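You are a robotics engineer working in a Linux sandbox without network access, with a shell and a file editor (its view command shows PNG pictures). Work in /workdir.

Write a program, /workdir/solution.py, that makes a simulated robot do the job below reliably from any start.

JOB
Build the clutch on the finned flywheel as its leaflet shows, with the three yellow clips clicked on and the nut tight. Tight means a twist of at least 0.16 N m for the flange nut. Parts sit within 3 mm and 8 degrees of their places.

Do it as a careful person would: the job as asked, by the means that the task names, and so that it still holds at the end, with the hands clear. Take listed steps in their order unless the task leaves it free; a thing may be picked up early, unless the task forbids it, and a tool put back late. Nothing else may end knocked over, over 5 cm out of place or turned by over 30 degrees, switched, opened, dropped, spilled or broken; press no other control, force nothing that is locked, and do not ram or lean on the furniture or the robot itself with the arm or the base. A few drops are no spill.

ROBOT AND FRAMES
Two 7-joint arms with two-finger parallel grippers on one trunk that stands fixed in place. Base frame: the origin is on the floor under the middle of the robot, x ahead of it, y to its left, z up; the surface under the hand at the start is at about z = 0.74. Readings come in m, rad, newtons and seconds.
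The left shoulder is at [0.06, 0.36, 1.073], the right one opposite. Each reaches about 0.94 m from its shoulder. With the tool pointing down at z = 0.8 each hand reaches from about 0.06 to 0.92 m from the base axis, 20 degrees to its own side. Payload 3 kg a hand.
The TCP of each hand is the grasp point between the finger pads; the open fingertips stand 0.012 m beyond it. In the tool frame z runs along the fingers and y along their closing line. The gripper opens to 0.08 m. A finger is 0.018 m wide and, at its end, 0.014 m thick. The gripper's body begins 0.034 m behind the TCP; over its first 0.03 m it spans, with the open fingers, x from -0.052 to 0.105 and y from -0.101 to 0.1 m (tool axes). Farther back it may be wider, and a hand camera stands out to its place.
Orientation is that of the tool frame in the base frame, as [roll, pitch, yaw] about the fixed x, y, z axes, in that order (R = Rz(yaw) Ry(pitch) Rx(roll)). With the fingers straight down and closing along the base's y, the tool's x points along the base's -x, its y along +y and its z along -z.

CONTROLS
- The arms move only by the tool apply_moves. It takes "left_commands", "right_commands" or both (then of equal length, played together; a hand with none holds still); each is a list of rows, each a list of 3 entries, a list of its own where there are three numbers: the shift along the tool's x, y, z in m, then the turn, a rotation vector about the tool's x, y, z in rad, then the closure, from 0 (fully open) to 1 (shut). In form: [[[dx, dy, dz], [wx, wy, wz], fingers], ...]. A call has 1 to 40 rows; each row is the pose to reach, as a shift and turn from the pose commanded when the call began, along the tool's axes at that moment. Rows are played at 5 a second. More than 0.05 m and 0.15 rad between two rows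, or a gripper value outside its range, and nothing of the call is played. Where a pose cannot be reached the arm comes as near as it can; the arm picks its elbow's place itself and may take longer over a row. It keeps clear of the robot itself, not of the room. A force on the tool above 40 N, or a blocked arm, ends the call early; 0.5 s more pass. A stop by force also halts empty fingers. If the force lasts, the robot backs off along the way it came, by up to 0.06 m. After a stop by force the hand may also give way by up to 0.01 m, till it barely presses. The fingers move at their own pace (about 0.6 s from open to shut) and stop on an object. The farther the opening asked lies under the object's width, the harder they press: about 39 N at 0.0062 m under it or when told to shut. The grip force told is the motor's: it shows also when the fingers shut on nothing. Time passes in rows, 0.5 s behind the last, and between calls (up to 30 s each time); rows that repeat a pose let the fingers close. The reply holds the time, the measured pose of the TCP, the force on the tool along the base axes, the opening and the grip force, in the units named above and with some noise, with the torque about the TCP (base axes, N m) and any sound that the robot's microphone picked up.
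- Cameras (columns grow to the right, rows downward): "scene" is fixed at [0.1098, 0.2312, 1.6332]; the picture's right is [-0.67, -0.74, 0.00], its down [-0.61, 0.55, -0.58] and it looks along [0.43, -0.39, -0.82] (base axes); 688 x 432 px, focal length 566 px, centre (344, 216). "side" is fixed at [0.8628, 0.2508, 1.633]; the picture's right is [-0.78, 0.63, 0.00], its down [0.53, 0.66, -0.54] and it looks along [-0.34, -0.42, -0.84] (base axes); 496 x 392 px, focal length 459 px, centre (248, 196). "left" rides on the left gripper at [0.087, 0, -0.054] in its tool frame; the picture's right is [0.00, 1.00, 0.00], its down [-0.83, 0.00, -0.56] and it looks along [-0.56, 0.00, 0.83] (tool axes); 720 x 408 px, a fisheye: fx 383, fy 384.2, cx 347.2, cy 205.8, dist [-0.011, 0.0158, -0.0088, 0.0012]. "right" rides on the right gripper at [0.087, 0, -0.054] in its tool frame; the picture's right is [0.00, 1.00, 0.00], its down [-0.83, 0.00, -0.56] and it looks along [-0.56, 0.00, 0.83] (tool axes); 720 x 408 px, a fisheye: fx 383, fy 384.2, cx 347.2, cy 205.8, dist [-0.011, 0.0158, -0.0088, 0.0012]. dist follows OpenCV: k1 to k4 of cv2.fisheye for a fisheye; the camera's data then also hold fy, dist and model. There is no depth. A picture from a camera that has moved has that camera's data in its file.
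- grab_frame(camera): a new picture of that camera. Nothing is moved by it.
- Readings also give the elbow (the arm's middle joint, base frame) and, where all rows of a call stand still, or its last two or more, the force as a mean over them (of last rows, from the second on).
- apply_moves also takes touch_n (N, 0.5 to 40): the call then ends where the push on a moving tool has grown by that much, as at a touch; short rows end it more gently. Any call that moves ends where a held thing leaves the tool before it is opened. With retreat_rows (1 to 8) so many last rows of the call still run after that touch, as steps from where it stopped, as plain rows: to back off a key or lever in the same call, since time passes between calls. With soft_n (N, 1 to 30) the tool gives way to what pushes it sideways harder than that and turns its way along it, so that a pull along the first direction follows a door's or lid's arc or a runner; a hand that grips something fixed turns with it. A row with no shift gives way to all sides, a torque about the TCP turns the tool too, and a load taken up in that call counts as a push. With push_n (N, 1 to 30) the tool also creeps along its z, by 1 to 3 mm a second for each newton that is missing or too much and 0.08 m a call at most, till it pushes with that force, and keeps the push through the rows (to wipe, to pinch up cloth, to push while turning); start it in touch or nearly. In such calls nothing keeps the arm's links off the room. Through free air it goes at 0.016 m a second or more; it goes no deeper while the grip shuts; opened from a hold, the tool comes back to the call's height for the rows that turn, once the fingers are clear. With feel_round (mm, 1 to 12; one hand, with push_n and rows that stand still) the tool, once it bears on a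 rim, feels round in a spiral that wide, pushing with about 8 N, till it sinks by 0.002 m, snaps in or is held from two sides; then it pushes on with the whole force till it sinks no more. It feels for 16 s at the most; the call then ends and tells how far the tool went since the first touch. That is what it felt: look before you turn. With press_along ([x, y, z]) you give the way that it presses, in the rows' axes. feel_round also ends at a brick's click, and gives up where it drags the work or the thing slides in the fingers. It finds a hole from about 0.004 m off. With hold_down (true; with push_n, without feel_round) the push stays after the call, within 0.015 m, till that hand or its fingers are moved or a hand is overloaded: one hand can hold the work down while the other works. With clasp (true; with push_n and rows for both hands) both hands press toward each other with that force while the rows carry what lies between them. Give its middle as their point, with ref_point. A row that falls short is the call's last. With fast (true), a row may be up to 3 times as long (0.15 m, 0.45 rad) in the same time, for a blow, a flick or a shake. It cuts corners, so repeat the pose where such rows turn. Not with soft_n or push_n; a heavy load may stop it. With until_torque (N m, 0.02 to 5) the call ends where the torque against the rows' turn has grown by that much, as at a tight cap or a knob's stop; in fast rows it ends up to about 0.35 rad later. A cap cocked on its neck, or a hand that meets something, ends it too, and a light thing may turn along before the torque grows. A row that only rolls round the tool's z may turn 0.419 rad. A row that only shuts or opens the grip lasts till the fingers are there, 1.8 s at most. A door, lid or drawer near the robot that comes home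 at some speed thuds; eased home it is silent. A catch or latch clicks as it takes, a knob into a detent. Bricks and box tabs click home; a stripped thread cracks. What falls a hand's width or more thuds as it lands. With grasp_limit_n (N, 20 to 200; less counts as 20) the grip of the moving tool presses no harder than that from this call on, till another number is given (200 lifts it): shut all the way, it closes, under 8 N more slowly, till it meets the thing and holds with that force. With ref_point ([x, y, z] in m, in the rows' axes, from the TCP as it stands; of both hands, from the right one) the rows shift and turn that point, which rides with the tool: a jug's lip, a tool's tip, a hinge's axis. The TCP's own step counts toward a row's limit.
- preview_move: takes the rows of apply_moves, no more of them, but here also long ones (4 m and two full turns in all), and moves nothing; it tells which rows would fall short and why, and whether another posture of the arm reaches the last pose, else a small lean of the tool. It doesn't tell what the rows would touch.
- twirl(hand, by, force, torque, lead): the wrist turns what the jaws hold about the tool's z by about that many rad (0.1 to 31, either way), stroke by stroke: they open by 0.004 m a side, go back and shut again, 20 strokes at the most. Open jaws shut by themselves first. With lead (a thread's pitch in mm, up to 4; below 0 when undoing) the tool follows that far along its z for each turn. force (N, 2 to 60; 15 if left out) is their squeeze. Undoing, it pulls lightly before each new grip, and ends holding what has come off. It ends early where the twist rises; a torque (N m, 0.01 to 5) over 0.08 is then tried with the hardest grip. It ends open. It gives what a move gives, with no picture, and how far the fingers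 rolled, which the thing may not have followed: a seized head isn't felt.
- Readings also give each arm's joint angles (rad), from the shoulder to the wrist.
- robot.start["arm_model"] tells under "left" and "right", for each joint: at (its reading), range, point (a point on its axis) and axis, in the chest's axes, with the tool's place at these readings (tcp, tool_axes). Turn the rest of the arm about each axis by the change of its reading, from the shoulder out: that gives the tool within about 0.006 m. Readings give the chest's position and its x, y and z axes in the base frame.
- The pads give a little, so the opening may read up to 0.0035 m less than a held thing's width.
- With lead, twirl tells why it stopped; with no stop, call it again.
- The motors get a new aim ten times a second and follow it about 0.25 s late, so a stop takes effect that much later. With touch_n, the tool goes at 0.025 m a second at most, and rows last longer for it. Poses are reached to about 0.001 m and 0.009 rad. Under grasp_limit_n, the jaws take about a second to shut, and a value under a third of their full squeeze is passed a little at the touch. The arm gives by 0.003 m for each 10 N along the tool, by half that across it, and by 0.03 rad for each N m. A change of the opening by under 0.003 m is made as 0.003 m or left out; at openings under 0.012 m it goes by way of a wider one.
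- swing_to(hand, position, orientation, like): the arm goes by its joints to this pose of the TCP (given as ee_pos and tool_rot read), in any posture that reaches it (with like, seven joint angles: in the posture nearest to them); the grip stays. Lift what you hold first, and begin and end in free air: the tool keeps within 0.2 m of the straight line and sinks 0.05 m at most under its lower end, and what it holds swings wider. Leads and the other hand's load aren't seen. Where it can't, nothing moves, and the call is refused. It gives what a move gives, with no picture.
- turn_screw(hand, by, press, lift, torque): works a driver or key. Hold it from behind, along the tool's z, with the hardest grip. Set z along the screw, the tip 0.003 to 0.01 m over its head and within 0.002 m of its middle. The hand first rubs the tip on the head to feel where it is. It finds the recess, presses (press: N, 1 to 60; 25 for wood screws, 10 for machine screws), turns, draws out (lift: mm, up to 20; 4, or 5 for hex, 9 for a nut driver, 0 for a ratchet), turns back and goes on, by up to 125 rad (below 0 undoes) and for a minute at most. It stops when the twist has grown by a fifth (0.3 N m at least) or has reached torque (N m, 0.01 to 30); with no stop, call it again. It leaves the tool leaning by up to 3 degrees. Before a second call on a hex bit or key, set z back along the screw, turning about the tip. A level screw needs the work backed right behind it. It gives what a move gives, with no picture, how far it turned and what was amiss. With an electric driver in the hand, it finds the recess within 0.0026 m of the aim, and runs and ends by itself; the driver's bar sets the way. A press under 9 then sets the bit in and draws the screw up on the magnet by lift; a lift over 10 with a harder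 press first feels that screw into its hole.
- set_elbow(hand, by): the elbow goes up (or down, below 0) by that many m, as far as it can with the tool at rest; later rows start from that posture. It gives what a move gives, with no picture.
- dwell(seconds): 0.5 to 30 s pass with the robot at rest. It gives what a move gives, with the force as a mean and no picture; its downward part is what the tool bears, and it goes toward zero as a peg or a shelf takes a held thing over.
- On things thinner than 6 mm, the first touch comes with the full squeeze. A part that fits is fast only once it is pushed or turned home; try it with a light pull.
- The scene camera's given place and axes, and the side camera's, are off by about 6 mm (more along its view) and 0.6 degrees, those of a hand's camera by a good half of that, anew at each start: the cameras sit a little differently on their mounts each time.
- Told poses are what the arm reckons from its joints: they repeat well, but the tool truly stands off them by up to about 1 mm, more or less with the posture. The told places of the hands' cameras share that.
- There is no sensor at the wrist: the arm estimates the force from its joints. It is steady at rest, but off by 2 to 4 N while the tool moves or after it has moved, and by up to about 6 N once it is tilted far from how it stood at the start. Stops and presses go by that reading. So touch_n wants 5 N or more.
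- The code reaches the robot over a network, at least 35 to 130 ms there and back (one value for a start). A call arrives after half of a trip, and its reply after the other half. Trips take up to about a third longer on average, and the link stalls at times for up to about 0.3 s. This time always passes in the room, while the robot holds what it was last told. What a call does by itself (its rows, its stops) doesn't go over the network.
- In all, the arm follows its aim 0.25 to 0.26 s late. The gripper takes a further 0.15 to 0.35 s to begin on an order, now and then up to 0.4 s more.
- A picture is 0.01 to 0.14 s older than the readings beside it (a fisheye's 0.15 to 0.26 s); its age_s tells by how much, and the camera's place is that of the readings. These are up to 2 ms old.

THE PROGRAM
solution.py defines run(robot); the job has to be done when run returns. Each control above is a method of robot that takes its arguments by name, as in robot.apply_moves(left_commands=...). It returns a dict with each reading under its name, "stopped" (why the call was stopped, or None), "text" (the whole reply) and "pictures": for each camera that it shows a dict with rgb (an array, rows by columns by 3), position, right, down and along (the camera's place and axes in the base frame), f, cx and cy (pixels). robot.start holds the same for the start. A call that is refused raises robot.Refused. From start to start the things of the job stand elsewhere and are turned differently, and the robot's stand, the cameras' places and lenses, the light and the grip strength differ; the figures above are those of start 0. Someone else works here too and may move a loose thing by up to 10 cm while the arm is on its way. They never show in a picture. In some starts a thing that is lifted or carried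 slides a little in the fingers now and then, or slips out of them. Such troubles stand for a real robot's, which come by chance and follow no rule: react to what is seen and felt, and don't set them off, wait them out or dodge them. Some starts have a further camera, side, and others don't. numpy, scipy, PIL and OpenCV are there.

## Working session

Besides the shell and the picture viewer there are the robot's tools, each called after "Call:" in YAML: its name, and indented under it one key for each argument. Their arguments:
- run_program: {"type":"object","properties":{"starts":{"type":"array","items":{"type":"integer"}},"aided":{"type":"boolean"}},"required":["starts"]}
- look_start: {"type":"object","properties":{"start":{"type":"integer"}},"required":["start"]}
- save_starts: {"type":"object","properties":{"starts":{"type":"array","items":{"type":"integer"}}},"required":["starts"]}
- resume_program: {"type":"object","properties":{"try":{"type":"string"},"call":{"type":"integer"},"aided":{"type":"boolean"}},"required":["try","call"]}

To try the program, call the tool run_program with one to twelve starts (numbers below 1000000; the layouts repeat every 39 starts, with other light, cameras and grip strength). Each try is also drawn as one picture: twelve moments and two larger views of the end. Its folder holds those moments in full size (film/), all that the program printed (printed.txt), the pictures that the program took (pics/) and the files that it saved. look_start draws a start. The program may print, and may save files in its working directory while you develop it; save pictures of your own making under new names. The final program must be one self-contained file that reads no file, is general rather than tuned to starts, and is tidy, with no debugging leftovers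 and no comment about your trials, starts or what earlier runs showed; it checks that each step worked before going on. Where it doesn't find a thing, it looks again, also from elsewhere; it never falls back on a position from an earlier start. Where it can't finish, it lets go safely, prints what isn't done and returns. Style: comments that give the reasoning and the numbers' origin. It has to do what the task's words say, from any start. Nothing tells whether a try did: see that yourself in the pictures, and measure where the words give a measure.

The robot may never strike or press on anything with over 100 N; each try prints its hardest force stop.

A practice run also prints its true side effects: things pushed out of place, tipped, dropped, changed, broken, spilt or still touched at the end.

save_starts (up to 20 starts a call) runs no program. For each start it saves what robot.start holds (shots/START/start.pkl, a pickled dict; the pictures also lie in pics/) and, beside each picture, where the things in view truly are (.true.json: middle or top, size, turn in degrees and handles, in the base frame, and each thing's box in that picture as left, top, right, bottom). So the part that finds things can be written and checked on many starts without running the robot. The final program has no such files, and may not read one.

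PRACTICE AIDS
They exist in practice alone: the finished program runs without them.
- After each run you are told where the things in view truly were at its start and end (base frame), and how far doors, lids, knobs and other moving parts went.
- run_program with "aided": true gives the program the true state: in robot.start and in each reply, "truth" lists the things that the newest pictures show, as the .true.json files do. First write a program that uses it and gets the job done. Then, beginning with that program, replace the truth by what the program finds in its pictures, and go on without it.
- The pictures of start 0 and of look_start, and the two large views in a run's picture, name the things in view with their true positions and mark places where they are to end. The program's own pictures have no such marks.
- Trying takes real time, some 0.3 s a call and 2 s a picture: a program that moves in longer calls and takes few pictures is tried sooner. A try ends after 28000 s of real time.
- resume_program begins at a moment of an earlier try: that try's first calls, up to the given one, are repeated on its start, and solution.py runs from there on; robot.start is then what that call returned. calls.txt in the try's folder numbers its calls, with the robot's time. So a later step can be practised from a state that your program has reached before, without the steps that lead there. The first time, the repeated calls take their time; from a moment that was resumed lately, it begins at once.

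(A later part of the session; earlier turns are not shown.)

Call:
run_program:
  starts: [170,171,172,173,174,175,176,177,178,179,180,181]

```text
start 170: the program ran to its end; ended at 802 s after 645 calls; force stops 0; side effects: none; picture: runs/061_start170/film.png
truly, at the start (base frame, m): finned flywheel middle [0.548, -0.263, 0.776], turned 144.0 degrees; copper shim middle [0.645, -0.014, 0.756], turned -90.0 degrees; clutch shoe middle [0.467, -0.154, 0.746], turned 1.0 degrees; copper shim middle [0.645, -0.06, 0.756], turned -90.0 degrees; clutch shoe middle [0.666, -0.257, 0.746], turned 22.0 degrees; copper shim middle [0.645, -0.106, 0.756], turned -90.0 degrees; clutch shoe middle [0.695, -0.181, 0.746], turned -24.0 degrees; bronze bush middle [0.785, -0.202, 0.756], turned -95.0 degrees; clutch drum middle [0.538, -0.45, 0.76], turned 93.0 degrees; pivot clip middle [0.762, -0.311, 0.744], turned -107.0 degrees; pivot clip middle [0.846, -0.431, 0.744], turned 29.0 degrees; pivot clip middle [0.644, -0.325, 0.744], turned -103.0 degrees; flange nut middle [0.704, -0.069, 0.747], turned -58.0 degrees; valve cap middle [0.645, 0.181, 0.751], turned -90.0 degrees; inlet strainer middle [0.73, 0.22, 0.766], turned -90.0 degrees; valve cap middle [0.645, 0.253, 0.751], turned -90.0 degrees
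truly, at the end (base frame, m): finned flywheel middle [0.558, -0.266, 0.776], turned 132.0 degrees; copper shim middle [0.552, -0.242, 0.761], turned -169.0 degrees; clutch shoe middle [0.541, -0.252, 0.768], turned 104.0 degrees; copper shim middle [0.582, -0.274, 0.761], turned -107.0 degrees; clutch shoe middle [0.579, -0.259, 0.768], turned -17.0 degrees; copper shim middle [0.539, -0.283, 0.761], turned -49.0 degrees; clutch shoe middle [0.554, -0.288, 0.768], turned -137.0 degrees; bronze bush middle [0.558, -0.266, 0.786], turned -107.0 degrees; clutch drum middle [0.559, -0.266, 0.782], turned 72.0 degrees; pivot clip middle [0.539, -0.283, 0.778], turned -111.0 degrees; pivot clip middle [0.553, -0.241, 0.778], turned -39.0 degrees; pivot clip middle [0.582, -0.274, 0.778], turned -100.0 degrees; flange nut middle [0.558, -0.266, 0.809], turned 1.0 degrees; valve cap middle [0.645, 0.325, 0.751], turned -90.0 degrees; valve cap middle [0.645, 0.253, 0.751], turned -90.0 degrees; valve cap middle [0.645, 0.181, 0.751], turned -90.0 degrees
Setback 1: the jaws closed to 0.0 mm on the clip.
The clutch is built.

start 171: the program ran to its end; ended at 769 s after 586 calls; force stops 0; side effects: none; picture: runs/061_start171/film.png
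truly, at the start (base frame, m): finned flywheel middle [0.459, -0.076, 0.776], turned -97.0 degrees; copper shim middle [0.595, 0.086, 0.756], turned -90.0 degrees; clutch shoe middle [0.504, 0.054, 0.746], turned 71.0 degrees; copper shim middle [0.595, 0.04, 0.756], turned -90.0 degrees; clutch shoe middle [0.717, 0.14, 0.746], turned -133.0 degrees; copper shim middle [0.595, -0.006, 0.756], turned -90.0 degrees; clutch shoe middle [0.564, 0.212, 0.746], turned 116.0 degrees; bronze bush middle [0.671, -0.351, 0.756], turned -73.0 degrees; clutch drum middle [0.497, -0.207, 0.76], turned -93.0 degrees; pivot clip middle [0.731, -0.184, 0.744], turned 63.0 degrees; pivot clip middle [0.62, -0.432, 0.744], turned -11.0 degrees; pivot clip middle [0.645, -0.192, 0.744], turned -133.0 degrees; flange nut middle [0.763, -0.096, 0.747], turned 84.0 degrees; valve cap middle [0.595, 0.281, 0.751], turned -90.0 degrees; inlet strainer middle [0.68, 0.32, 0.766], turned -90.0 degrees; air chamber middle [0.76, 0.32, 0.777], turned -90.0 degrees
truly, at the end (base frame, m): finned flywheel middle [0.464, -0.077, 0.776], turned -119.0 degrees; copper shim middle [0.464, -0.051, 0.761], turned -179.0 degrees; clutch shoe middle [0.45, -0.058, 0.768], turned 90.0 degrees; copper shim middle [0.443, -0.09, 0.761], turned -59.0 degrees; clutch shoe middle [0.487, -0.073, 0.768], turned -28.0 degrees; copper shim middle [0.487, -0.089, 0.761], turned -119.0 degrees; clutch shoe middle [0.456, -0.098, 0.768], turned -149.0 degrees; bronze bush middle [0.465, -0.076, 0.786], turned -90.0 degrees; clutch drum middle [0.464, -0.076, 0.782], turned -120.0 degrees; pivot clip middle [0.464, -0.051, 0.778], turned -16.0 degrees; pivot clip middle [0.487, -0.089, 0.778], turned -44.0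 degrees; pivot clip middle [0.443, -0.09, 0.778], turned -146.0 degrees; flange nut middle [0.464, -0.077, 0.809], turned -105.0 degrees; valve cap middle [0.595, 0.353, 0.751], turned -90.0 degrees; valve cap middle [0.595, 0.425, 0.751], turned -90.0 degrees; valve cap middle [0.595, 0.281, 0.751], turned -90.0 degrees
The clutch is built.

start 172: the program ran to its end; ended at 813 s after 613 calls; force stops 0; side effects: none; picture: runs/061_start172/film.png
truly, at the start (base frame, m): finned flywheel middle [0.624, -0.105, 0.776], turned 78.0 degrees; copper shim middle [0.695, 0.086, 0.756], turned -90.0 degrees; clutch shoe middle [0.602, 0.03, 0.746], turned 125.0 degrees; copper shim middle [0.697, 0.054, 0.747], turned -90.0 degrees; clutch shoe middle [0.628, 0.128, 0.746], turned 78.0 degrees; copper shim middle [0.696, 0.009, 0.747], turned -82.0 degrees; clutch shoe middle [0.634, -0.209, 0.746], turned 95.0 degrees; bronze bush middle [0.735, -0.262, 0.756], turned -123.0 degrees; clutch drum middle [0.873, -0.415, 0.76], turned 120.0 degrees; pivot clip middle [0.686, -0.301, 0.744], turned 28.0 degrees; pivot clip middle [0.841, -0.094, 0.744], turned -50.0 degrees; pivot clip middle [0.769, -0.175, 0.744], turned -69.0 degrees; flange nut middle [0.663, -0.365, 0.747], turned 90.0 degrees; valve cap middle [0.695, 0.281, 0.751], turned -90.0 degrees; valve cap middle [0.695, 0.353, 0.751], turned -90.0 degrees; inlet strainer middle [0.78, 0.32, 0.766], turned -90.0 degrees
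truly, at the end (base frame, m): finned flywheel middle [0.632, -0.104, 0.776], turned 54.0 degrees; copper shim middle [0.655, -0.093, 0.761], turned -83.0 degrees; clutch shoe middle [0.642, -0.084, 0.768], turned 25.0 degrees; copper shim middle [0.611, -0.089, 0.761], turned 166.0 degrees; clutch shoe middle [0.643, -0.123, 0.768], turned -96.0 degrees; copper shim middle [0.629, -0.129, 0.761], turned -74.0 degrees; clutch shoe middle [0.609, -0.104, 0.768], turned 143.0 degrees; bronze bush middle [0.632, -0.104, 0.786], turned -136.0 degrees; clutch drum middle [0.632, -0.104, 0.782], turned 113.0 degrees; pivot clip middle [0.629, -0.129, 0.778], turned 18.0 degrees; pivot clip middle [0.655, -0.093, 0.778], turned 77.0 degrees; pivot clip middle [0.611, -0.089, 0.778], turned -142.0 degrees; flange nut middle [0.632, -0.104, 0.809], turned 62.0 degrees; valve cap middle [0.695, 0.353, 0.751], turned -90.0 degrees; valve cap middle [0.695, 0.425, 0.751], turned -90.0 degrees; valve cap middle [0.695, 0.281, 0.751], turned -90.0 degrees
The clutch is built.

start 173: the program ran to its end; ended at 1212 s after 873 calls; force stops 0; side effects: none; picture: runs/061_start173/film.png
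truly, at the start (base frame, m): finned flywheel middle [0.58, -0.146, 0.776], turned 5.0 degrees; copper shim middle [0.645, 0.086, 0.756], turned -90.0 degrees; clutch shoe middle [0.589, -0.034, 0.746], turned 123.0 degrees; copper shim middle [0.645, 0.04, 0.756], turned -90.0 degrees; clutch shoe middle [0.515, 0.017, 0.746], turned 61.0 degrees; copper shim middle [0.645, -0.006, 0.756], turned -90.0 degrees; clutch shoe middle [0.733, -0.187, 0.746], turned -138.0 degrees; bronze bush middle [0.751, 0.097, 0.756], turned -15.0 degrees; clutch drum middle [0.761, -0.396, 0.76], turned 13.0 degrees; pivot clip middle [0.691, -0.01, 0.744], turned -150.0 degrees; pivot clip middle [0.564, -0.37, 0.744], turned 22.0 degrees; pivot clip middle [0.598, -0.306, 0.744], turned -141.0 degrees; flange nut middle [0.642, -0.332, 0.747], turned 59.0 degrees; valve cap middle [0.645, 0.281, 0.751], turned -90.0 degrees; valve cap middle [0.645, 0.353, 0.751], turned -90.0 degrees; inlet strainer middle [0.73, 0.32, 0.766], turned -90.0 degrees
truly, at the end (base frame, m): finned flywheel middle [0.58, -0.145, 0.776], turned 5.0 degrees; copper shim middle [0.603, -0.155, 0.761], turned -116.0 degrees; clutch shoe middle [0.589, -0.034, 0.746], turned 123.0 degrees; copper shim middle [0.559, -0.159, 0.762], turned -56.0 degrees; clutch shoe middle [0.515, 0.017, 0.746], turned 61.0 degrees; copper shim middle [0.558, -0.159, 0.761], turned -54.0 degrees; clutch shoe middle [0.733, -0.187, 0.746], turned -138.0 degrees; bronze bush middle [0.751, 0.097, 0.756], turned -15.0 degrees; clutch drum middle [0.761, -0.396, 0.76], turned 13.0 degrees; pivot clip middle [0.691, -0.01, 0.744], turned -150.0 degrees; pivot clip middle [0.564, -0.37, 0.744], turned 22.0 degrees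; pivot clip middle [0.598, -0.306, 0.744], turned -141.0 degrees; flange nut middle [0.642, -0.332, 0.747], turned 59.0 degrees; valve cap middle [0.645, 0.353, 0.751], turned -90.0 degrees; valve cap middle [0.645, 0.425, 0.751], turned -90.0 degrees; valve cap middle [0.645, 0.281, 0.751], turned -90.0 degrees
Setback 1: the shim is not on its seat.
Setback 2: no hand can get at the shim.
Setback 3: no hand can get at the shim.
Setback 4: no hand can get at the shim.
Setback 5: no hand can get at the shim.
Setback 6: a shim was not to be seen on the table.
Setback 7: a shim was not to be seen on the table.
Given up, as a shim was not to be seen on the table. Not done: 1 x shim, 3 x shoe, 3 x clip, 1 x bush, 1 x drum, 1 x nut.

start 174: the program ran to its end; ended at 1010 s after 790 calls; force stops 1, the hardest at 40 N; side effects: none; picture: runs/061_start174/film.png
truly, at the start (base frame, m): finned flywheel middle [0.564, -0.081, 0.776], turned 23.0 degrees; copper shim middle [0.695, 0.086, 0.756], turned -90.0 degrees; clutch shoe middle [0.866, -0.159, 0.746], turned -159.0 degrees; copper shim middle [0.691, 0.029, 0.751], turned -96.0 degrees; clutch shoe middle [0.589, 0.115, 0.746], turned -10.0 degrees; copper shim middle [0.695, -0.006, 0.756], turned -90.0 degrees; clutch shoe middle [0.861, 0.09, 0.746], turned -175.0 degrees; bronze bush middle [0.746, -0.313, 0.756], turned 180.0 degrees; clutch drum middle [0.581, -0.298, 0.76], turned -108.0 degrees; pivot clip middle [0.668, -0.159, 0.744], turned -108.0 degrees; pivot clip middle [0.738, -0.106, 0.744], turned 30.0 degrees; pivot clip middle [0.657, -0.393, 0.744], turned 5.0 degrees; flange nut middle [0.722, -0.414, 0.747], turned -140.0 degrees; valve cap middle [0.695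, 0.281, 0.751], turned -90.0 degrees; valve cap middle [0.695, 0.353, 0.751], turned -90.0 degrees; inlet strainer middle [0.78, 0.32, 0.766], turned -90.0 degrees
truly, at the end (base frame, m): finned flywheel middle [0.573, -0.079, 0.776], turned 2.0 degrees; copper shim middle [0.595, -0.091, 0.761], turned -118.0 degrees; clutch shoe middle [0.565, -0.101, 0.768], turned -148.0 degrees; copper shim middle [0.572, -0.054, 0.761], turned 161.0 degrees; clutch shoe middle [0.596, -0.076, 0.768], turned -28.0 degrees; copper shim middle [0.552, -0.093, 0.761], turned -59.0 degrees; clutch shoe middle [0.559, -0.062, 0.768], turned 92.0 degrees; bronze bush middle [0.573, -0.079, 0.786], turned 158.0 degrees; clutch drum middle [0.574, -0.079, 0.782], turned -119.0 degrees; pivot clip middle [0.596, -0.091, 0.778], turned -124.0 degrees; pivot clip middle [0.551, -0.092, 0.778], turned 15.0 degrees; pivot clip middle [0.572, -0.053, 0.778], turned -56.0 degrees; flange nut middle [0.573, -0.079, 0.809], turned -171.0 degrees; valve cap middle [0.695, 0.353, 0.751], turned -90.0 degrees; valve cap middle [0.695, 0.425, 0.751], turned -90.0 degrees; valve cap middle [0.695, 0.281, 0.751], turned -90.0 degrees
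Setback 1: the shoe has left the fingers.
Putting it back, as the bush has slid in the fingers.
Putting it back, as the drum has slid in the fingers.
Setback 2: the nut would not go on.
The clutch is built.

start 175: the program ran to its end; ended at 922 s after 706 calls; force stops 0; side effects: none; picture: runs/061_start175/film.png
truly, at the start (base frame, m): finned flywheel middle [0.751, 0.176, 0.776], turned -104.0 degrees; copper shim middle [0.595, 0.086, 0.756], turned -90.0 degrees; clutch shoe middle [0.598, -0.095, 0.746], turned -165.0 degrees; copper shim middle [0.595, 0.04, 0.756], turned -90.0 degrees; clutch shoe middle [0.753, -0.096, 0.746], turned -173.0 degrees; copper shim middle [0.599, 0.008, 0.747], turned -88.0 degrees; clutch shoe middle [0.453, 0.094, 0.746], turned -174.0 degrees; bronze bush middle [0.487, -0.101, 0.756], turned 112.0 degrees; clutch drum middle [0.686, -0.408, 0.76], turned 112.0 degrees; pivot clip middle [0.735, -0.208, 0.744], turned 54.0 degrees; pivot clip middle [0.52, -0.007, 0.744], turned -77.0 degrees; pivot clip middle [0.608, -0.27, 0.744], turned 115.0 degrees; flange nut middle [0.68, -0.096, 0.747], turned 14.0 degrees; valve cap middle [0.595, 0.281, 0.751], turned -90.0 degrees; valve cap middle [0.595, 0.353, 0.751], turned -90.0 degrees; valve cap middle [0.595, 0.425, 0.751], turned -90.0 degrees
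truly, at the end (base frame, m): finned flywheel middle [0.709, 0.144, 0.776], turned -140.0 degrees; clutch shoe middle [0.702, 0.166, 0.768], turned 70.0 degrees; clutch shoe middle [0.731, 0.14, 0.768], turned -49.0 degrees; clutch shoe middle [0.694, 0.128, 0.768], turned -169.0 degrees; bronze bush middle [0.709, 0.145, 0.786], turned 90.0 degrees; clutch drum middle [0.708, 0.145, 0.782], turned 160.0 degrees; pivot clip middle [0.725, 0.125, 0.778], turned -102.0 degrees; flange nut middle [0.709, 0.144, 0.809], turned -6.0 degrees; valve cap middle [0.595, 0.353, 0.751], turned -90.0 degrees; valve cap middle [0.595, 0.425, 0.751], turned -90.0 degrees; valve cap middle [0.595, 0.281, 0.751], turned -90.0 degrees; inlet strainer middle [0.68, 0.32, 0.766], turned -90.0 degrees; sealing ring middle [0.68, 0.415, 0.757], turned -90.0 degrees
Setback 1: the clip is not where it was.
The clutch is built.

start 176: the program ran to its end; ended at 1015 s after 756 calls; force stops 0; side effects: none; picture: runs/061_start176/film.png
truly, at the start (base frame, m): finned flywheel middle [0.734, 0.008, 0.776], turned -64.0 degrees; copper shim middle [0.595, 0.086, 0.756], turned -90.0 degrees; clutch shoe middle [0.625, -0.099, 0.746], turned 6.0 degrees; copper shim middle [0.595, 0.04, 0.756], turned -90.0 degrees; clutch shoe middle [0.718, -0.145, 0.746], turned 172.0 degrees; copper shim middle [0.595, -0.006, 0.756], turned -90.0 degrees; clutch shoe middle [0.518, 0.15, 0.746], turned 51.0 degrees; bronze bush middle [0.581, -0.285, 0.756], turned -11.0 degrees; clutch drum middle [0.727, -0.343, 0.76], turned -32.0 degrees; pivot clip middle [0.63, -0.348, 0.744], turned 12.0 degrees; pivot clip middle [0.754, -0.245, 0.744], turned -118.0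 degrees; pivot clip middle [0.54, -0.138, 0.744], turned 114.0 degrees; flange nut middle [0.618, -0.216, 0.747], turned -62.0 degrees; valve cap middle [0.595, 0.281, 0.751], turned -90.0 degrees; valve cap middle [0.595, 0.353, 0.751], turned -90.0 degrees; inlet strainer middle [0.68, 0.32, 0.766], turned -90.0 degrees
truly, at the end (base frame, m): finned flywheel middle [0.718, 0.011, 0.776], turned -91.0 degrees; copper shim middle [0.743, 0.011, 0.761], turned -90.0 degrees; clutch shoe middle [0.736, 0.025, 0.768], turned -2.0 degrees; copper shim middle [0.706, 0.033, 0.761], turned -173.0 degrees; clutch shoe middle [0.72, -0.011, 0.768], turned -121.0 degrees; copper shim middle [0.705, -0.011, 0.761], turned -49.0 degrees; clutch shoe middle [0.697, 0.019, 0.768], turned 119.0 degrees; bronze bush middle [0.718, 0.011, 0.786], turned -103.0 degrees; clutch drum middle [0.718, 0.01, 0.782], turned -31.0 degrees; pivot clip middle [0.705, -0.011, 0.778], turned 57.0 degrees; pivot clip middle [0.743, 0.011, 0.778], turned 66.0 degrees; pivot clip middle [0.705, 0.033, 0.778], turned 84.0 degrees; flange nut middle [0.718, 0.011, 0.809], turned -86.0 degrees; valve cap middle [0.595, 0.353, 0.751], turned -90.0 degrees; valve cap middle [0.595, 0.425, 0.751], turned -90.0 degrees; valve cap middle [0.595, 0.281, 0.751], turned -90.0 degrees
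Setback 1: the shim has left the fingers.
The clutch is built.

start 177: the program ran to its end; ended at 783 s after 561 calls; force stops 0; side effects: none; picture: runs/061_start177/film.png
truly, at the start (base frame, m): finned flywheel middle [0.73, -0.159, 0.776], turned -83.0 degrees; copper shim middle [0.645, 0.086, 0.756], turned -90.0 degrees; clutch shoe middle [0.653, 0.178, 0.746], turned -92.0 degrees; copper shim middle [0.645, 0.04, 0.756], turned -90.0 degrees; clutch shoe middle [0.558, -0.156, 0.746], turned -140.0 degrees; copper shim middle [0.645, -0.006, 0.756], turned -90.0 degrees; clutch shoe middle [0.556, -0.066, 0.746], turned -27.0 degrees; bronze bush middle [0.756, -0.026, 0.756], turned 177.0 degrees; clutch drum middle [0.752, -0.304, 0.76], turned -8.0 degrees; pivot clip middle [0.668, -0.408, 0.744], turned 163.0 degrees; pivot clip middle [0.486, -0.134, 0.744], turned 40.0 degrees; pivot clip middle [0.533, -0.363, 0.744], turned 8.0 degrees; flange nut middle [0.896, -0.375, 0.747], turned 41.0 degrees; valve cap middle [0.645, 0.281, 0.751], turned -90.0 degrees; valve cap middle [0.645, 0.353, 0.751], turned -90.0 degrees
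truly, at the end (base frame, m): finned flywheel middle [0.747, -0.161, 0.776], turned -116.0 degrees; copper shim middle [0.726, -0.175, 0.761], turned -56.0 degrees; clutch shoe middle [0.732, -0.143, 0.768], turned 94.0 degrees; copper shim middle [0.77, -0.172, 0.761], turned -117.0 degrees; clutch shoe middle [0.739, -0.182, 0.768], turned -146.0 degrees; copper shim middle [0.746, -0.135, 0.761], turned -176.0 degrees; clutch shoe middle [0.769, -0.156, 0.768], turned -26.0 degrees; bronze bush middle [0.747, -0.161, 0.786], turned 147.0 degrees; clutch drum middle [0.748, -0.161, 0.782], turned -56.0 degrees; pivot clip middle [0.726, -0.175, 0.778], turned 14.0 degrees; flange nut middle [0.747, -0.161, 0.809], turned 104.0 degrees; valve cap middle [0.645, 0.353, 0.751], turned -90.0 degrees; valve cap middle [0.645, 0.425, 0.751], turned -90.0 degrees; valve cap middle [0.645, 0.281, 0.751], turned -90.0 degrees
The clutch is built.

start 178: the program ran to its end; ended at 762 s after 560 calls; force stops 0; side effects: none; picture: runs/061_start178/film.png
truly, at the start (base frame, m): finned flywheel middle [0.748, -0.07, 0.776], turned 1.0 degrees; copper shim middle [0.595, 0.086, 0.756], turned -90.0 degrees; clutch shoe middle [0.699, 0.03, 0.746], turned -139.0 degrees; copper shim middle [0.595, 0.039, 0.756], turned -88.0 degrees; clutch shoe middle [0.659, 0.138, 0.746], turned -159.0 degrees; copper shim middle [0.596, -0.006, 0.756], turned -90.0 degrees; clutch shoe middle [0.517, -0.209, 0.746], turned 119.0 degrees; bronze bush middle [0.63, -0.126, 0.756], turned -8.0 degrees; clutch drum middle [0.594, -0.397, 0.76], turned 3.0 degrees; pivot clip middle [0.633, -0.083, 0.744], turned 106.0 degrees; pivot clip middle [0.537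, -0.14, 0.744], turned -123.0 degrees; pivot clip middle [0.565, -0.265, 0.744], turned -117.0 degrees; flange nut middle [0.658, -0.236, 0.747], turned -123.0 degrees; valve cap middle [0.595, 0.281, 0.751], turned -90.0 degrees; inlet strainer middle [0.68, 0.32, 0.766], turned -90.0 degrees; air chamber middle [0.76, 0.32, 0.777], turned -90.0 degrees
truly, at the end (base frame, m): finned flywheel middle [0.699, -0.052, 0.776], turned 15.0 degrees; copper shim middle [0.692, -0.027, 0.761], turned -164.0 degrees; clutch shoe middle [0.589, -0.031, 0.753], turned -72.0 degrees; copper shim middle [0.723, -0.058, 0.761], turned -104.0 degrees; clutch shoe middle [0.659, 0.138, 0.746], turned -159.0 degrees; copper shim middle [0.681, -0.07, 0.761], turned -26.0 degrees; clutch shoe middle [0.681, -0.038, 0.768], turned 106.0 degrees; bronze bush middle [0.63, -0.126, 0.756], turned -8.0 degrees; clutch drum middle [0.594, -0.397, 0.76], turned 3.0 degrees; pivot clip middle [0.633, -0.083, 0.744], turned 106.0 degrees; pivot clip middle [0.537, -0.14, 0.744], turned -123.0 degrees; pivot clip middle [0.565, -0.265, 0.744], turned -117.0 degrees; flange nut middle [0.658, -0.236, 0.747], turned -123.0 degrees; valve cap middle [0.595, 0.353, 0.751], turned -90.0 degrees; valve cap middle [0.595, 0.425, 0.751], turned -90.0 degrees; valve cap middle [0.595, 0.281, 0.751], turned -90.0 degrees
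Setback 1: the shoe has left the fingers.
Setback 2: no hand can get at the shoe.
Setback 3: no hand can get at the shoe.
Setback 4: no hand can get at the shoe.
Setback 5: no hand can get at the shoe.
Setback 6: no hand can get at the shoe.
Setback 7: no hand can get at the shoe.
Given up, as no hand can get at the shoe. Not done: 2 x shoe, 3 x clip, 1 x bush, 1 x drum, 1 x nut.

start 179: the program ran to its end; ended at 1485 s after 1257 calls; force stops 0; side effects: none; picture: runs/061_start179/film.png
truly, at the start (base frame, m): finned flywheel middle [0.551, -0.202, 0.776], turned -174.0 degrees; copper shim middle [0.645, 0.036, 0.756], turned -90.0 degrees; clutch shoe middle [0.845, 0.094, 0.746], turned -155.0 degrees; copper shim middle [0.645, -0.01, 0.756], turned -90.0 degrees; clutch shoe middle [0.532, -0.013, 0.746], turned 28.0 degrees; copper shim middle [0.645, -0.056, 0.756], turned -90.0 degrees; clutch shoe middle [0.537, -0.087, 0.746], turned -62.0 degrees; bronze bush middle [0.714, -0.422, 0.756], turned 167.0 degrees; clutch drum middle [0.687, -0.239, 0.76], turned 150.0 degrees; pivot clip middle [0.726, -0.357, 0.744], turned -153.0 degrees; pivot clip middle [0.708, -0.093, 0.744], turned 100.0 degrees; pivot clip middle [0.708, -0.136, 0.744], turned 106.0 degrees; flange nut middle [0.646, -0.117, 0.747], turned -32.0 degrees; valve cap middle [0.645, 0.231, 0.751], turned -90.0 degrees
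truly, at the end (base frame, m): finned flywheel middle [0.551, -0.202, 0.776], turned -174.0 degrees; copper shim middle [0.554, -0.228, 0.761], turned 1.0 degrees; clutch shoe middle [0.529, -0.207, 0.768], turned 157.0 degrees; copper shim middle [0.572, -0.187, 0.761], turned -55.0 degrees; clutch shoe middle [0.557, -0.18, 0.768], turned 36.0 degrees; copper shim middle [0.528, -0.192, 0.761], turned -114.0 degrees; clutch shoe middle [0.566, -0.218, 0.768], turned -82.0 degrees; bronze bush middle [0.551, -0.202, 0.786], turned 137.0 degrees; clutch drum middle [0.632, -0.214, 0.77], turned 135.0 degrees; pivot clip middle [0.572, -0.187, 0.778], turned -74.0 degrees; pivot clip middle [0.528, -0.191, 0.778], turned 90.0 degrees; pivot clip middle [0.554, -0.227, 0.778], turned 80.0 degrees; flange nut middle [0.646, -0.117, 0.747], turned -32.0 degrees; valve cap middle [0.645, 0.375, 0.751], turned -90.0 degrees; valve cap middle [0.645, 0.303, 0.751], turned -90.0 degrees; valve cap middle [0.645, 0.231, 0.751], turned -90.0 degrees
Setback 1: the shoe has left the fingers.
Putting it back, as the bush has slid in the fingers.
Setback 2: the drum has left the fingers.
Setback 3: the right hand did not get where it was sent.
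Setback 4: the right hand did not get where it was sent.
Setback 5: the right hand did not get where it was sent.
Setback 6: the right hand did not get where it was sent.
Setback 7: the right hand did not get where it was sent.
Given up, as the right hand did not get where it was sent. Not done: 1 x drum, 1 x nut.

start 180: the program ran to its end; ended at 857 s after 638 calls; force stops 0; side effects: none; picture: runs/061_start180/film.png
truly, at the start (base frame, m): finned flywheel middle [0.705, -0.188, 0.776], turned 10.0 degrees; copper shim middle [0.695, 0.086, 0.756], turned -90.0 degrees; clutch shoe middle [0.627, -0.007, 0.746], turned 31.0 degrees; copper shim middle [0.695, 0.04, 0.756], turned -90.0 degrees; clutch shoe middle [0.503, -0.017, 0.746], turned 169.0 degrees; copper shim middle [0.695, -0.006, 0.756], turned -90.0 degrees; clutch shoe middle [0.754, -0.084, 0.746], turned 39.0 degrees; bronze bush middle [0.873, -0.119, 0.756], turned -38.0 degrees; clutch drum middle [0.724, -0.447, 0.76], turned -70.0 degrees; pivot clip middle [0.711, -0.285, 0.744], turned 128.0 degrees; pivot clip middle [0.598, -0.384, 0.744], turned -130.0 degrees; pivot clip middle [0.857, -0.225, 0.744], turned 28.0 degrees; flange nut middle [0.544, -0.178, 0.747], turned 94.0 degrees; valve cap middle [0.695, 0.281, 0.751], turned -90.0 degrees; valve cap middle [0.695, 0.353, 0.751], turned -90.0 degrees; inlet strainer middle [0.78, 0.32, 0.766], turned -90.0 degrees
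truly, at the end (base frame, m): finned flywheel middle [0.717, -0.189, 0.776], turned -5.0 degrees; copper shim middle [0.719, -0.164, 0.761], turned 175.0 degrees; clutch shoe middle [0.705, -0.171, 0.768], turned 86.0 degrees; copper shim middle [0.738, -0.204, 0.761], turned -125.0 degrees; clutch shoe middle [0.707, -0.209, 0.768], turned -155.0 degrees; copper shim middle [0.694, -0.2, 0.761], turned -64.0 degrees; clutch shoe middle [0.739, -0.188, 0.768], turned -34.0 degrees; bronze bush middle [0.717, -0.189, 0.786], turned -129.0 degrees; clutch drum middle [0.718, -0.189, 0.782], turned -5.0 degrees; pivot clip middle [0.694, -0.2, 0.778], turned 63.0 degrees; pivot clip middle [0.719, -0.164, 0.778], turned -164.0 degrees; pivot clip middle [0.738, -0.204, 0.778], turned 98.0 degrees; flange nut middle [0.717, -0.189, 0.809], turned 120.0 degrees; valve cap middle [0.695, 0.353, 0.751], turned -90.0 degrees; valve cap middle [0.695, 0.425, 0.751], turned -90.0 degrees; valve cap middle [0.695, 0.281, 0.751], turned -90.0 degrees
Setback 1: the shoe is not where it was.
Putting it back, as the nut has slid in the fingers.
The clutch is built.

start 181: the program ran to its end; ended at 846 s after 641 calls; force stops 0; side effects: none; picture: runs/061_start181/film.png
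truly, at the start (base frame, m): finned flywheel middle [0.574, -0.289, 0.776], turned 106.0 degrees; copper shim middle [0.645, 0.036, 0.756], turned -90.0 degrees; clutch shoe middle [0.73, 0.037, 0.746], turned -87.0 degrees; copper shim middle [0.645, -0.01, 0.756], turned -90.0 degrees; clutch shoe middle [0.69, -0.154, 0.746], turned -134.0 degrees; copper shim middle [0.645, -0.056, 0.756], turned -90.0 degrees; clutch shoe middle [0.486, -0.105, 0.746], turned 18.0 degrees; bronze bush middle [0.763, -0.276, 0.756], turned -167.0 degrees; clutch drum middle [0.775, -0.424, 0.76], turned 54.0 degrees; pivot clip middle [0.824, -0.294, 0.744], turned -128.0 degrees; pivot clip middle [0.756, -0.104, 0.744], turned 141.0 degrees; pivot clip middle [0.775, -0.158, 0.744], turned -29.0 degrees; flange nut middle [0.654, -0.478, 0.747], turned 116.0 degrees; valve cap middle [0.645, 0.231, 0.751], turned -90.0 degrees; valve cap middle [0.645, 0.303, 0.751], turned -90.0 degrees; inlet strainer middle [0.73, 0.27, 0.766], turned -90.0 degrees
truly, at the end (base frame, m): finned flywheel middle [0.58, -0.292, 0.776], turned 89.0 degrees; copper shim middle [0.593, -0.27, 0.761], turned 166.0 degrees; clutch shoe middle [0.601, -0.301, 0.768], turned -61.0 degrees; copper shim middle [0.592, -0.314, 0.761], turned -154.0 degrees; clutch shoe middle [0.562, -0.305, 0.768], turned 180.0 degrees; copper shim middle [0.555, -0.291, 0.761], turned -91.0 degrees; clutch shoe middle [0.577, -0.269, 0.768], turned 59.0 degrees; bronze bush middle [0.58, -0.292, 0.786], turned -177.0 degrees; clutch drum middle [0.579, -0.292, 0.782], turned 29.0 degrees; pivot clip middle [0.593, -0.27, 0.778], turned 143.0 degrees; pivot clip middle [0.554, -0.291, 0.778], turned 124.0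 degrees; pivot clip middle [0.592, -0.314, 0.778], turned -44.0 degrees; flange nut middle [0.58, -0.292, 0.809], turned -8.0 degrees; valve cap middle [0.645, 0.375, 0.751], turned -90.0 degrees; valve cap middle [0.645, 0.303, 0.751], turned -90.0 degrees; valve cap middle [0.645, 0.231, 0.751], turned -90.0 degrees
Setback 1: the clip is not where it was.
The clutch is built.
```

```bash
cd /workdir; grep -nE "take |PRINT|find_on_seat|line_up ->|survey ->|find_rest|tip_fly|lower ->" runs/061_start173/log.txt | cut -c1-190 | head -32
```

```text
46:  40    42   survey -> fw [ 579.5 -145.4    0. ] y96.0 t0.00; drum [ 761. -396.]; bush [751.  96.]; shoe [ 732. -189.]; shoe [514.  17.]; shoe [588. -34.]; nut [ 641. -332.]; clip [ 598. 
53:  46    60    find_rest -> [644.4  -6.1  15. ] y0.0 t0.00 m0.92 
54:  46    60    find_rest -> [644.3  39.7  15. ] y0.0 t0.00 m0.98 
55:  46    60    find_rest -> [644.3  85.5  15. ] y0.0 t0.00 m0.98 
80:  62    89   take shim [643.5  -6.6  15. ] y0.0 t0.00 right yaw 0.00 lean 0.00 feel 0
110:  84   112   line_up -> goal [ 559.  -161.1   29.7] off [-0.1 -0.  24. ]
112:  85   114   lower -> 3.9
120:  90   119    find_on_seat -> shim None m0.52 None
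125:  93   122    find_on_seat -> shim None m0.48 None
126:  93   122  PRINT Setback 1: the shim is not on its seat.
172: 133   165   survey -> fw [ 580.2 -145.4   -1.1] y100.0 t0.00; drum [ 760. -396.]; bush [750.  97.]; shoe [ 731. -188.]; shoe [514.  18.]; shoe [588. -35.]; nut [ 641. -333.]; clip [689.
179: 139   182    find_rest -> [643.7  39.4  13.9] y0.0 t0.00 m0.97 
180: 139   182    find_rest -> [643.8  85.1  13.9] y0.0 t0.00 m0.97 
189: 146   192    find_rest -> [714.2 398.3  -1.1] y0.0 t0.00 m0.48 
207: 154   207   take shim [644.3  39.5  13.9] y0.0 t0.00 right yaw 0.00 lean 0.00 feel 0
230: 171   227   line_up -> goal [ 559.1 -160.9   29.5] off [ 0.2 -0.3 26.4]
232: 172   229   lower -> 0.4
240: 177   234    find_on_seat -> shim [-0.5 -0.   2.7] y-0.0 t0.00 m0.93 
247: 180   239   take shim [644.7  85.8  13.9] y0.0 t0.00 right yaw 3.14 lean 0.00 feel 0
277: 202   262   line_up -> goal [ 603.3 -157.1   29. ] off [-0.2  0.2 25.5]
279: 203   264   lower -> 0.4
287: 208   268    find_on_seat -> shim [-0.1 -0.3 -0.5] y0.0 t0.00 m0.85 
290: 208   268  PRINT Setback 2: no hand can get at the shim.
336: 248   314   survey -> fw [ 580.  -145.    -1.1] y92.0 t0.00; drum [ 760. -396.]; bush [750.  97.]; shoe [ 731. -188.]; shoe [588. -35.]; shoe [514.  17.]; nut [ 641. -333.]; clip [689. 
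408: 315   394   survey -> fw [ 580.2 -146.2   -1.1] y94.0 t0.00; drum [ 760. -396.]; bush [750.  97.]; shoe [ 731. -188.]; shoe [514.  17.]; shoe [588. -35.]; nut [ 641. -333.]; clip [690. 
417: 322   419    find_rest -> [709.8 399.2   9.4] y0.1 t0.61 m0.42 
431: 327   429  PRINT Setback 3: no hand can get at the shim.
477: 367   474   survey -> fw [ 580.4 -145.5   -1.1] y100.0 t0.00; drum [ 760. -396.]; bush [751.  97.]; shoe [ 732. -189.]; shoe [514.  17.]; shoe [588. -35.]; nut [ 641. -333.]; clip [ 597
550: 435   558   survey -> fw [ 580.5 -146.4   -1.1] y94.0 t0.00; drum [ 760. -396.]; bush [750.  97.]; shoe [ 731. -188.]; shoe [514.  17.]; shoe [588. -34.]; nut [ 640. -333.]; clip [689. 
559: 442   583    find_rest -> [703.1 391.4   9.9] y-0.0 t0.00 m0.11 
573: 447   594  PRINT Setback 4: no hand can get at the shim.
619: 487   642   survey -> fw [ 580.3 -144.7   -1.1] y90.0 t0.00; drum [ 760. -396.]; bush [751.  96.]; shoe [ 731. -188.]; shoe [514.  17.]; shoe [588. -35.]; nut [ 641. -333.]; clip [691. 
```

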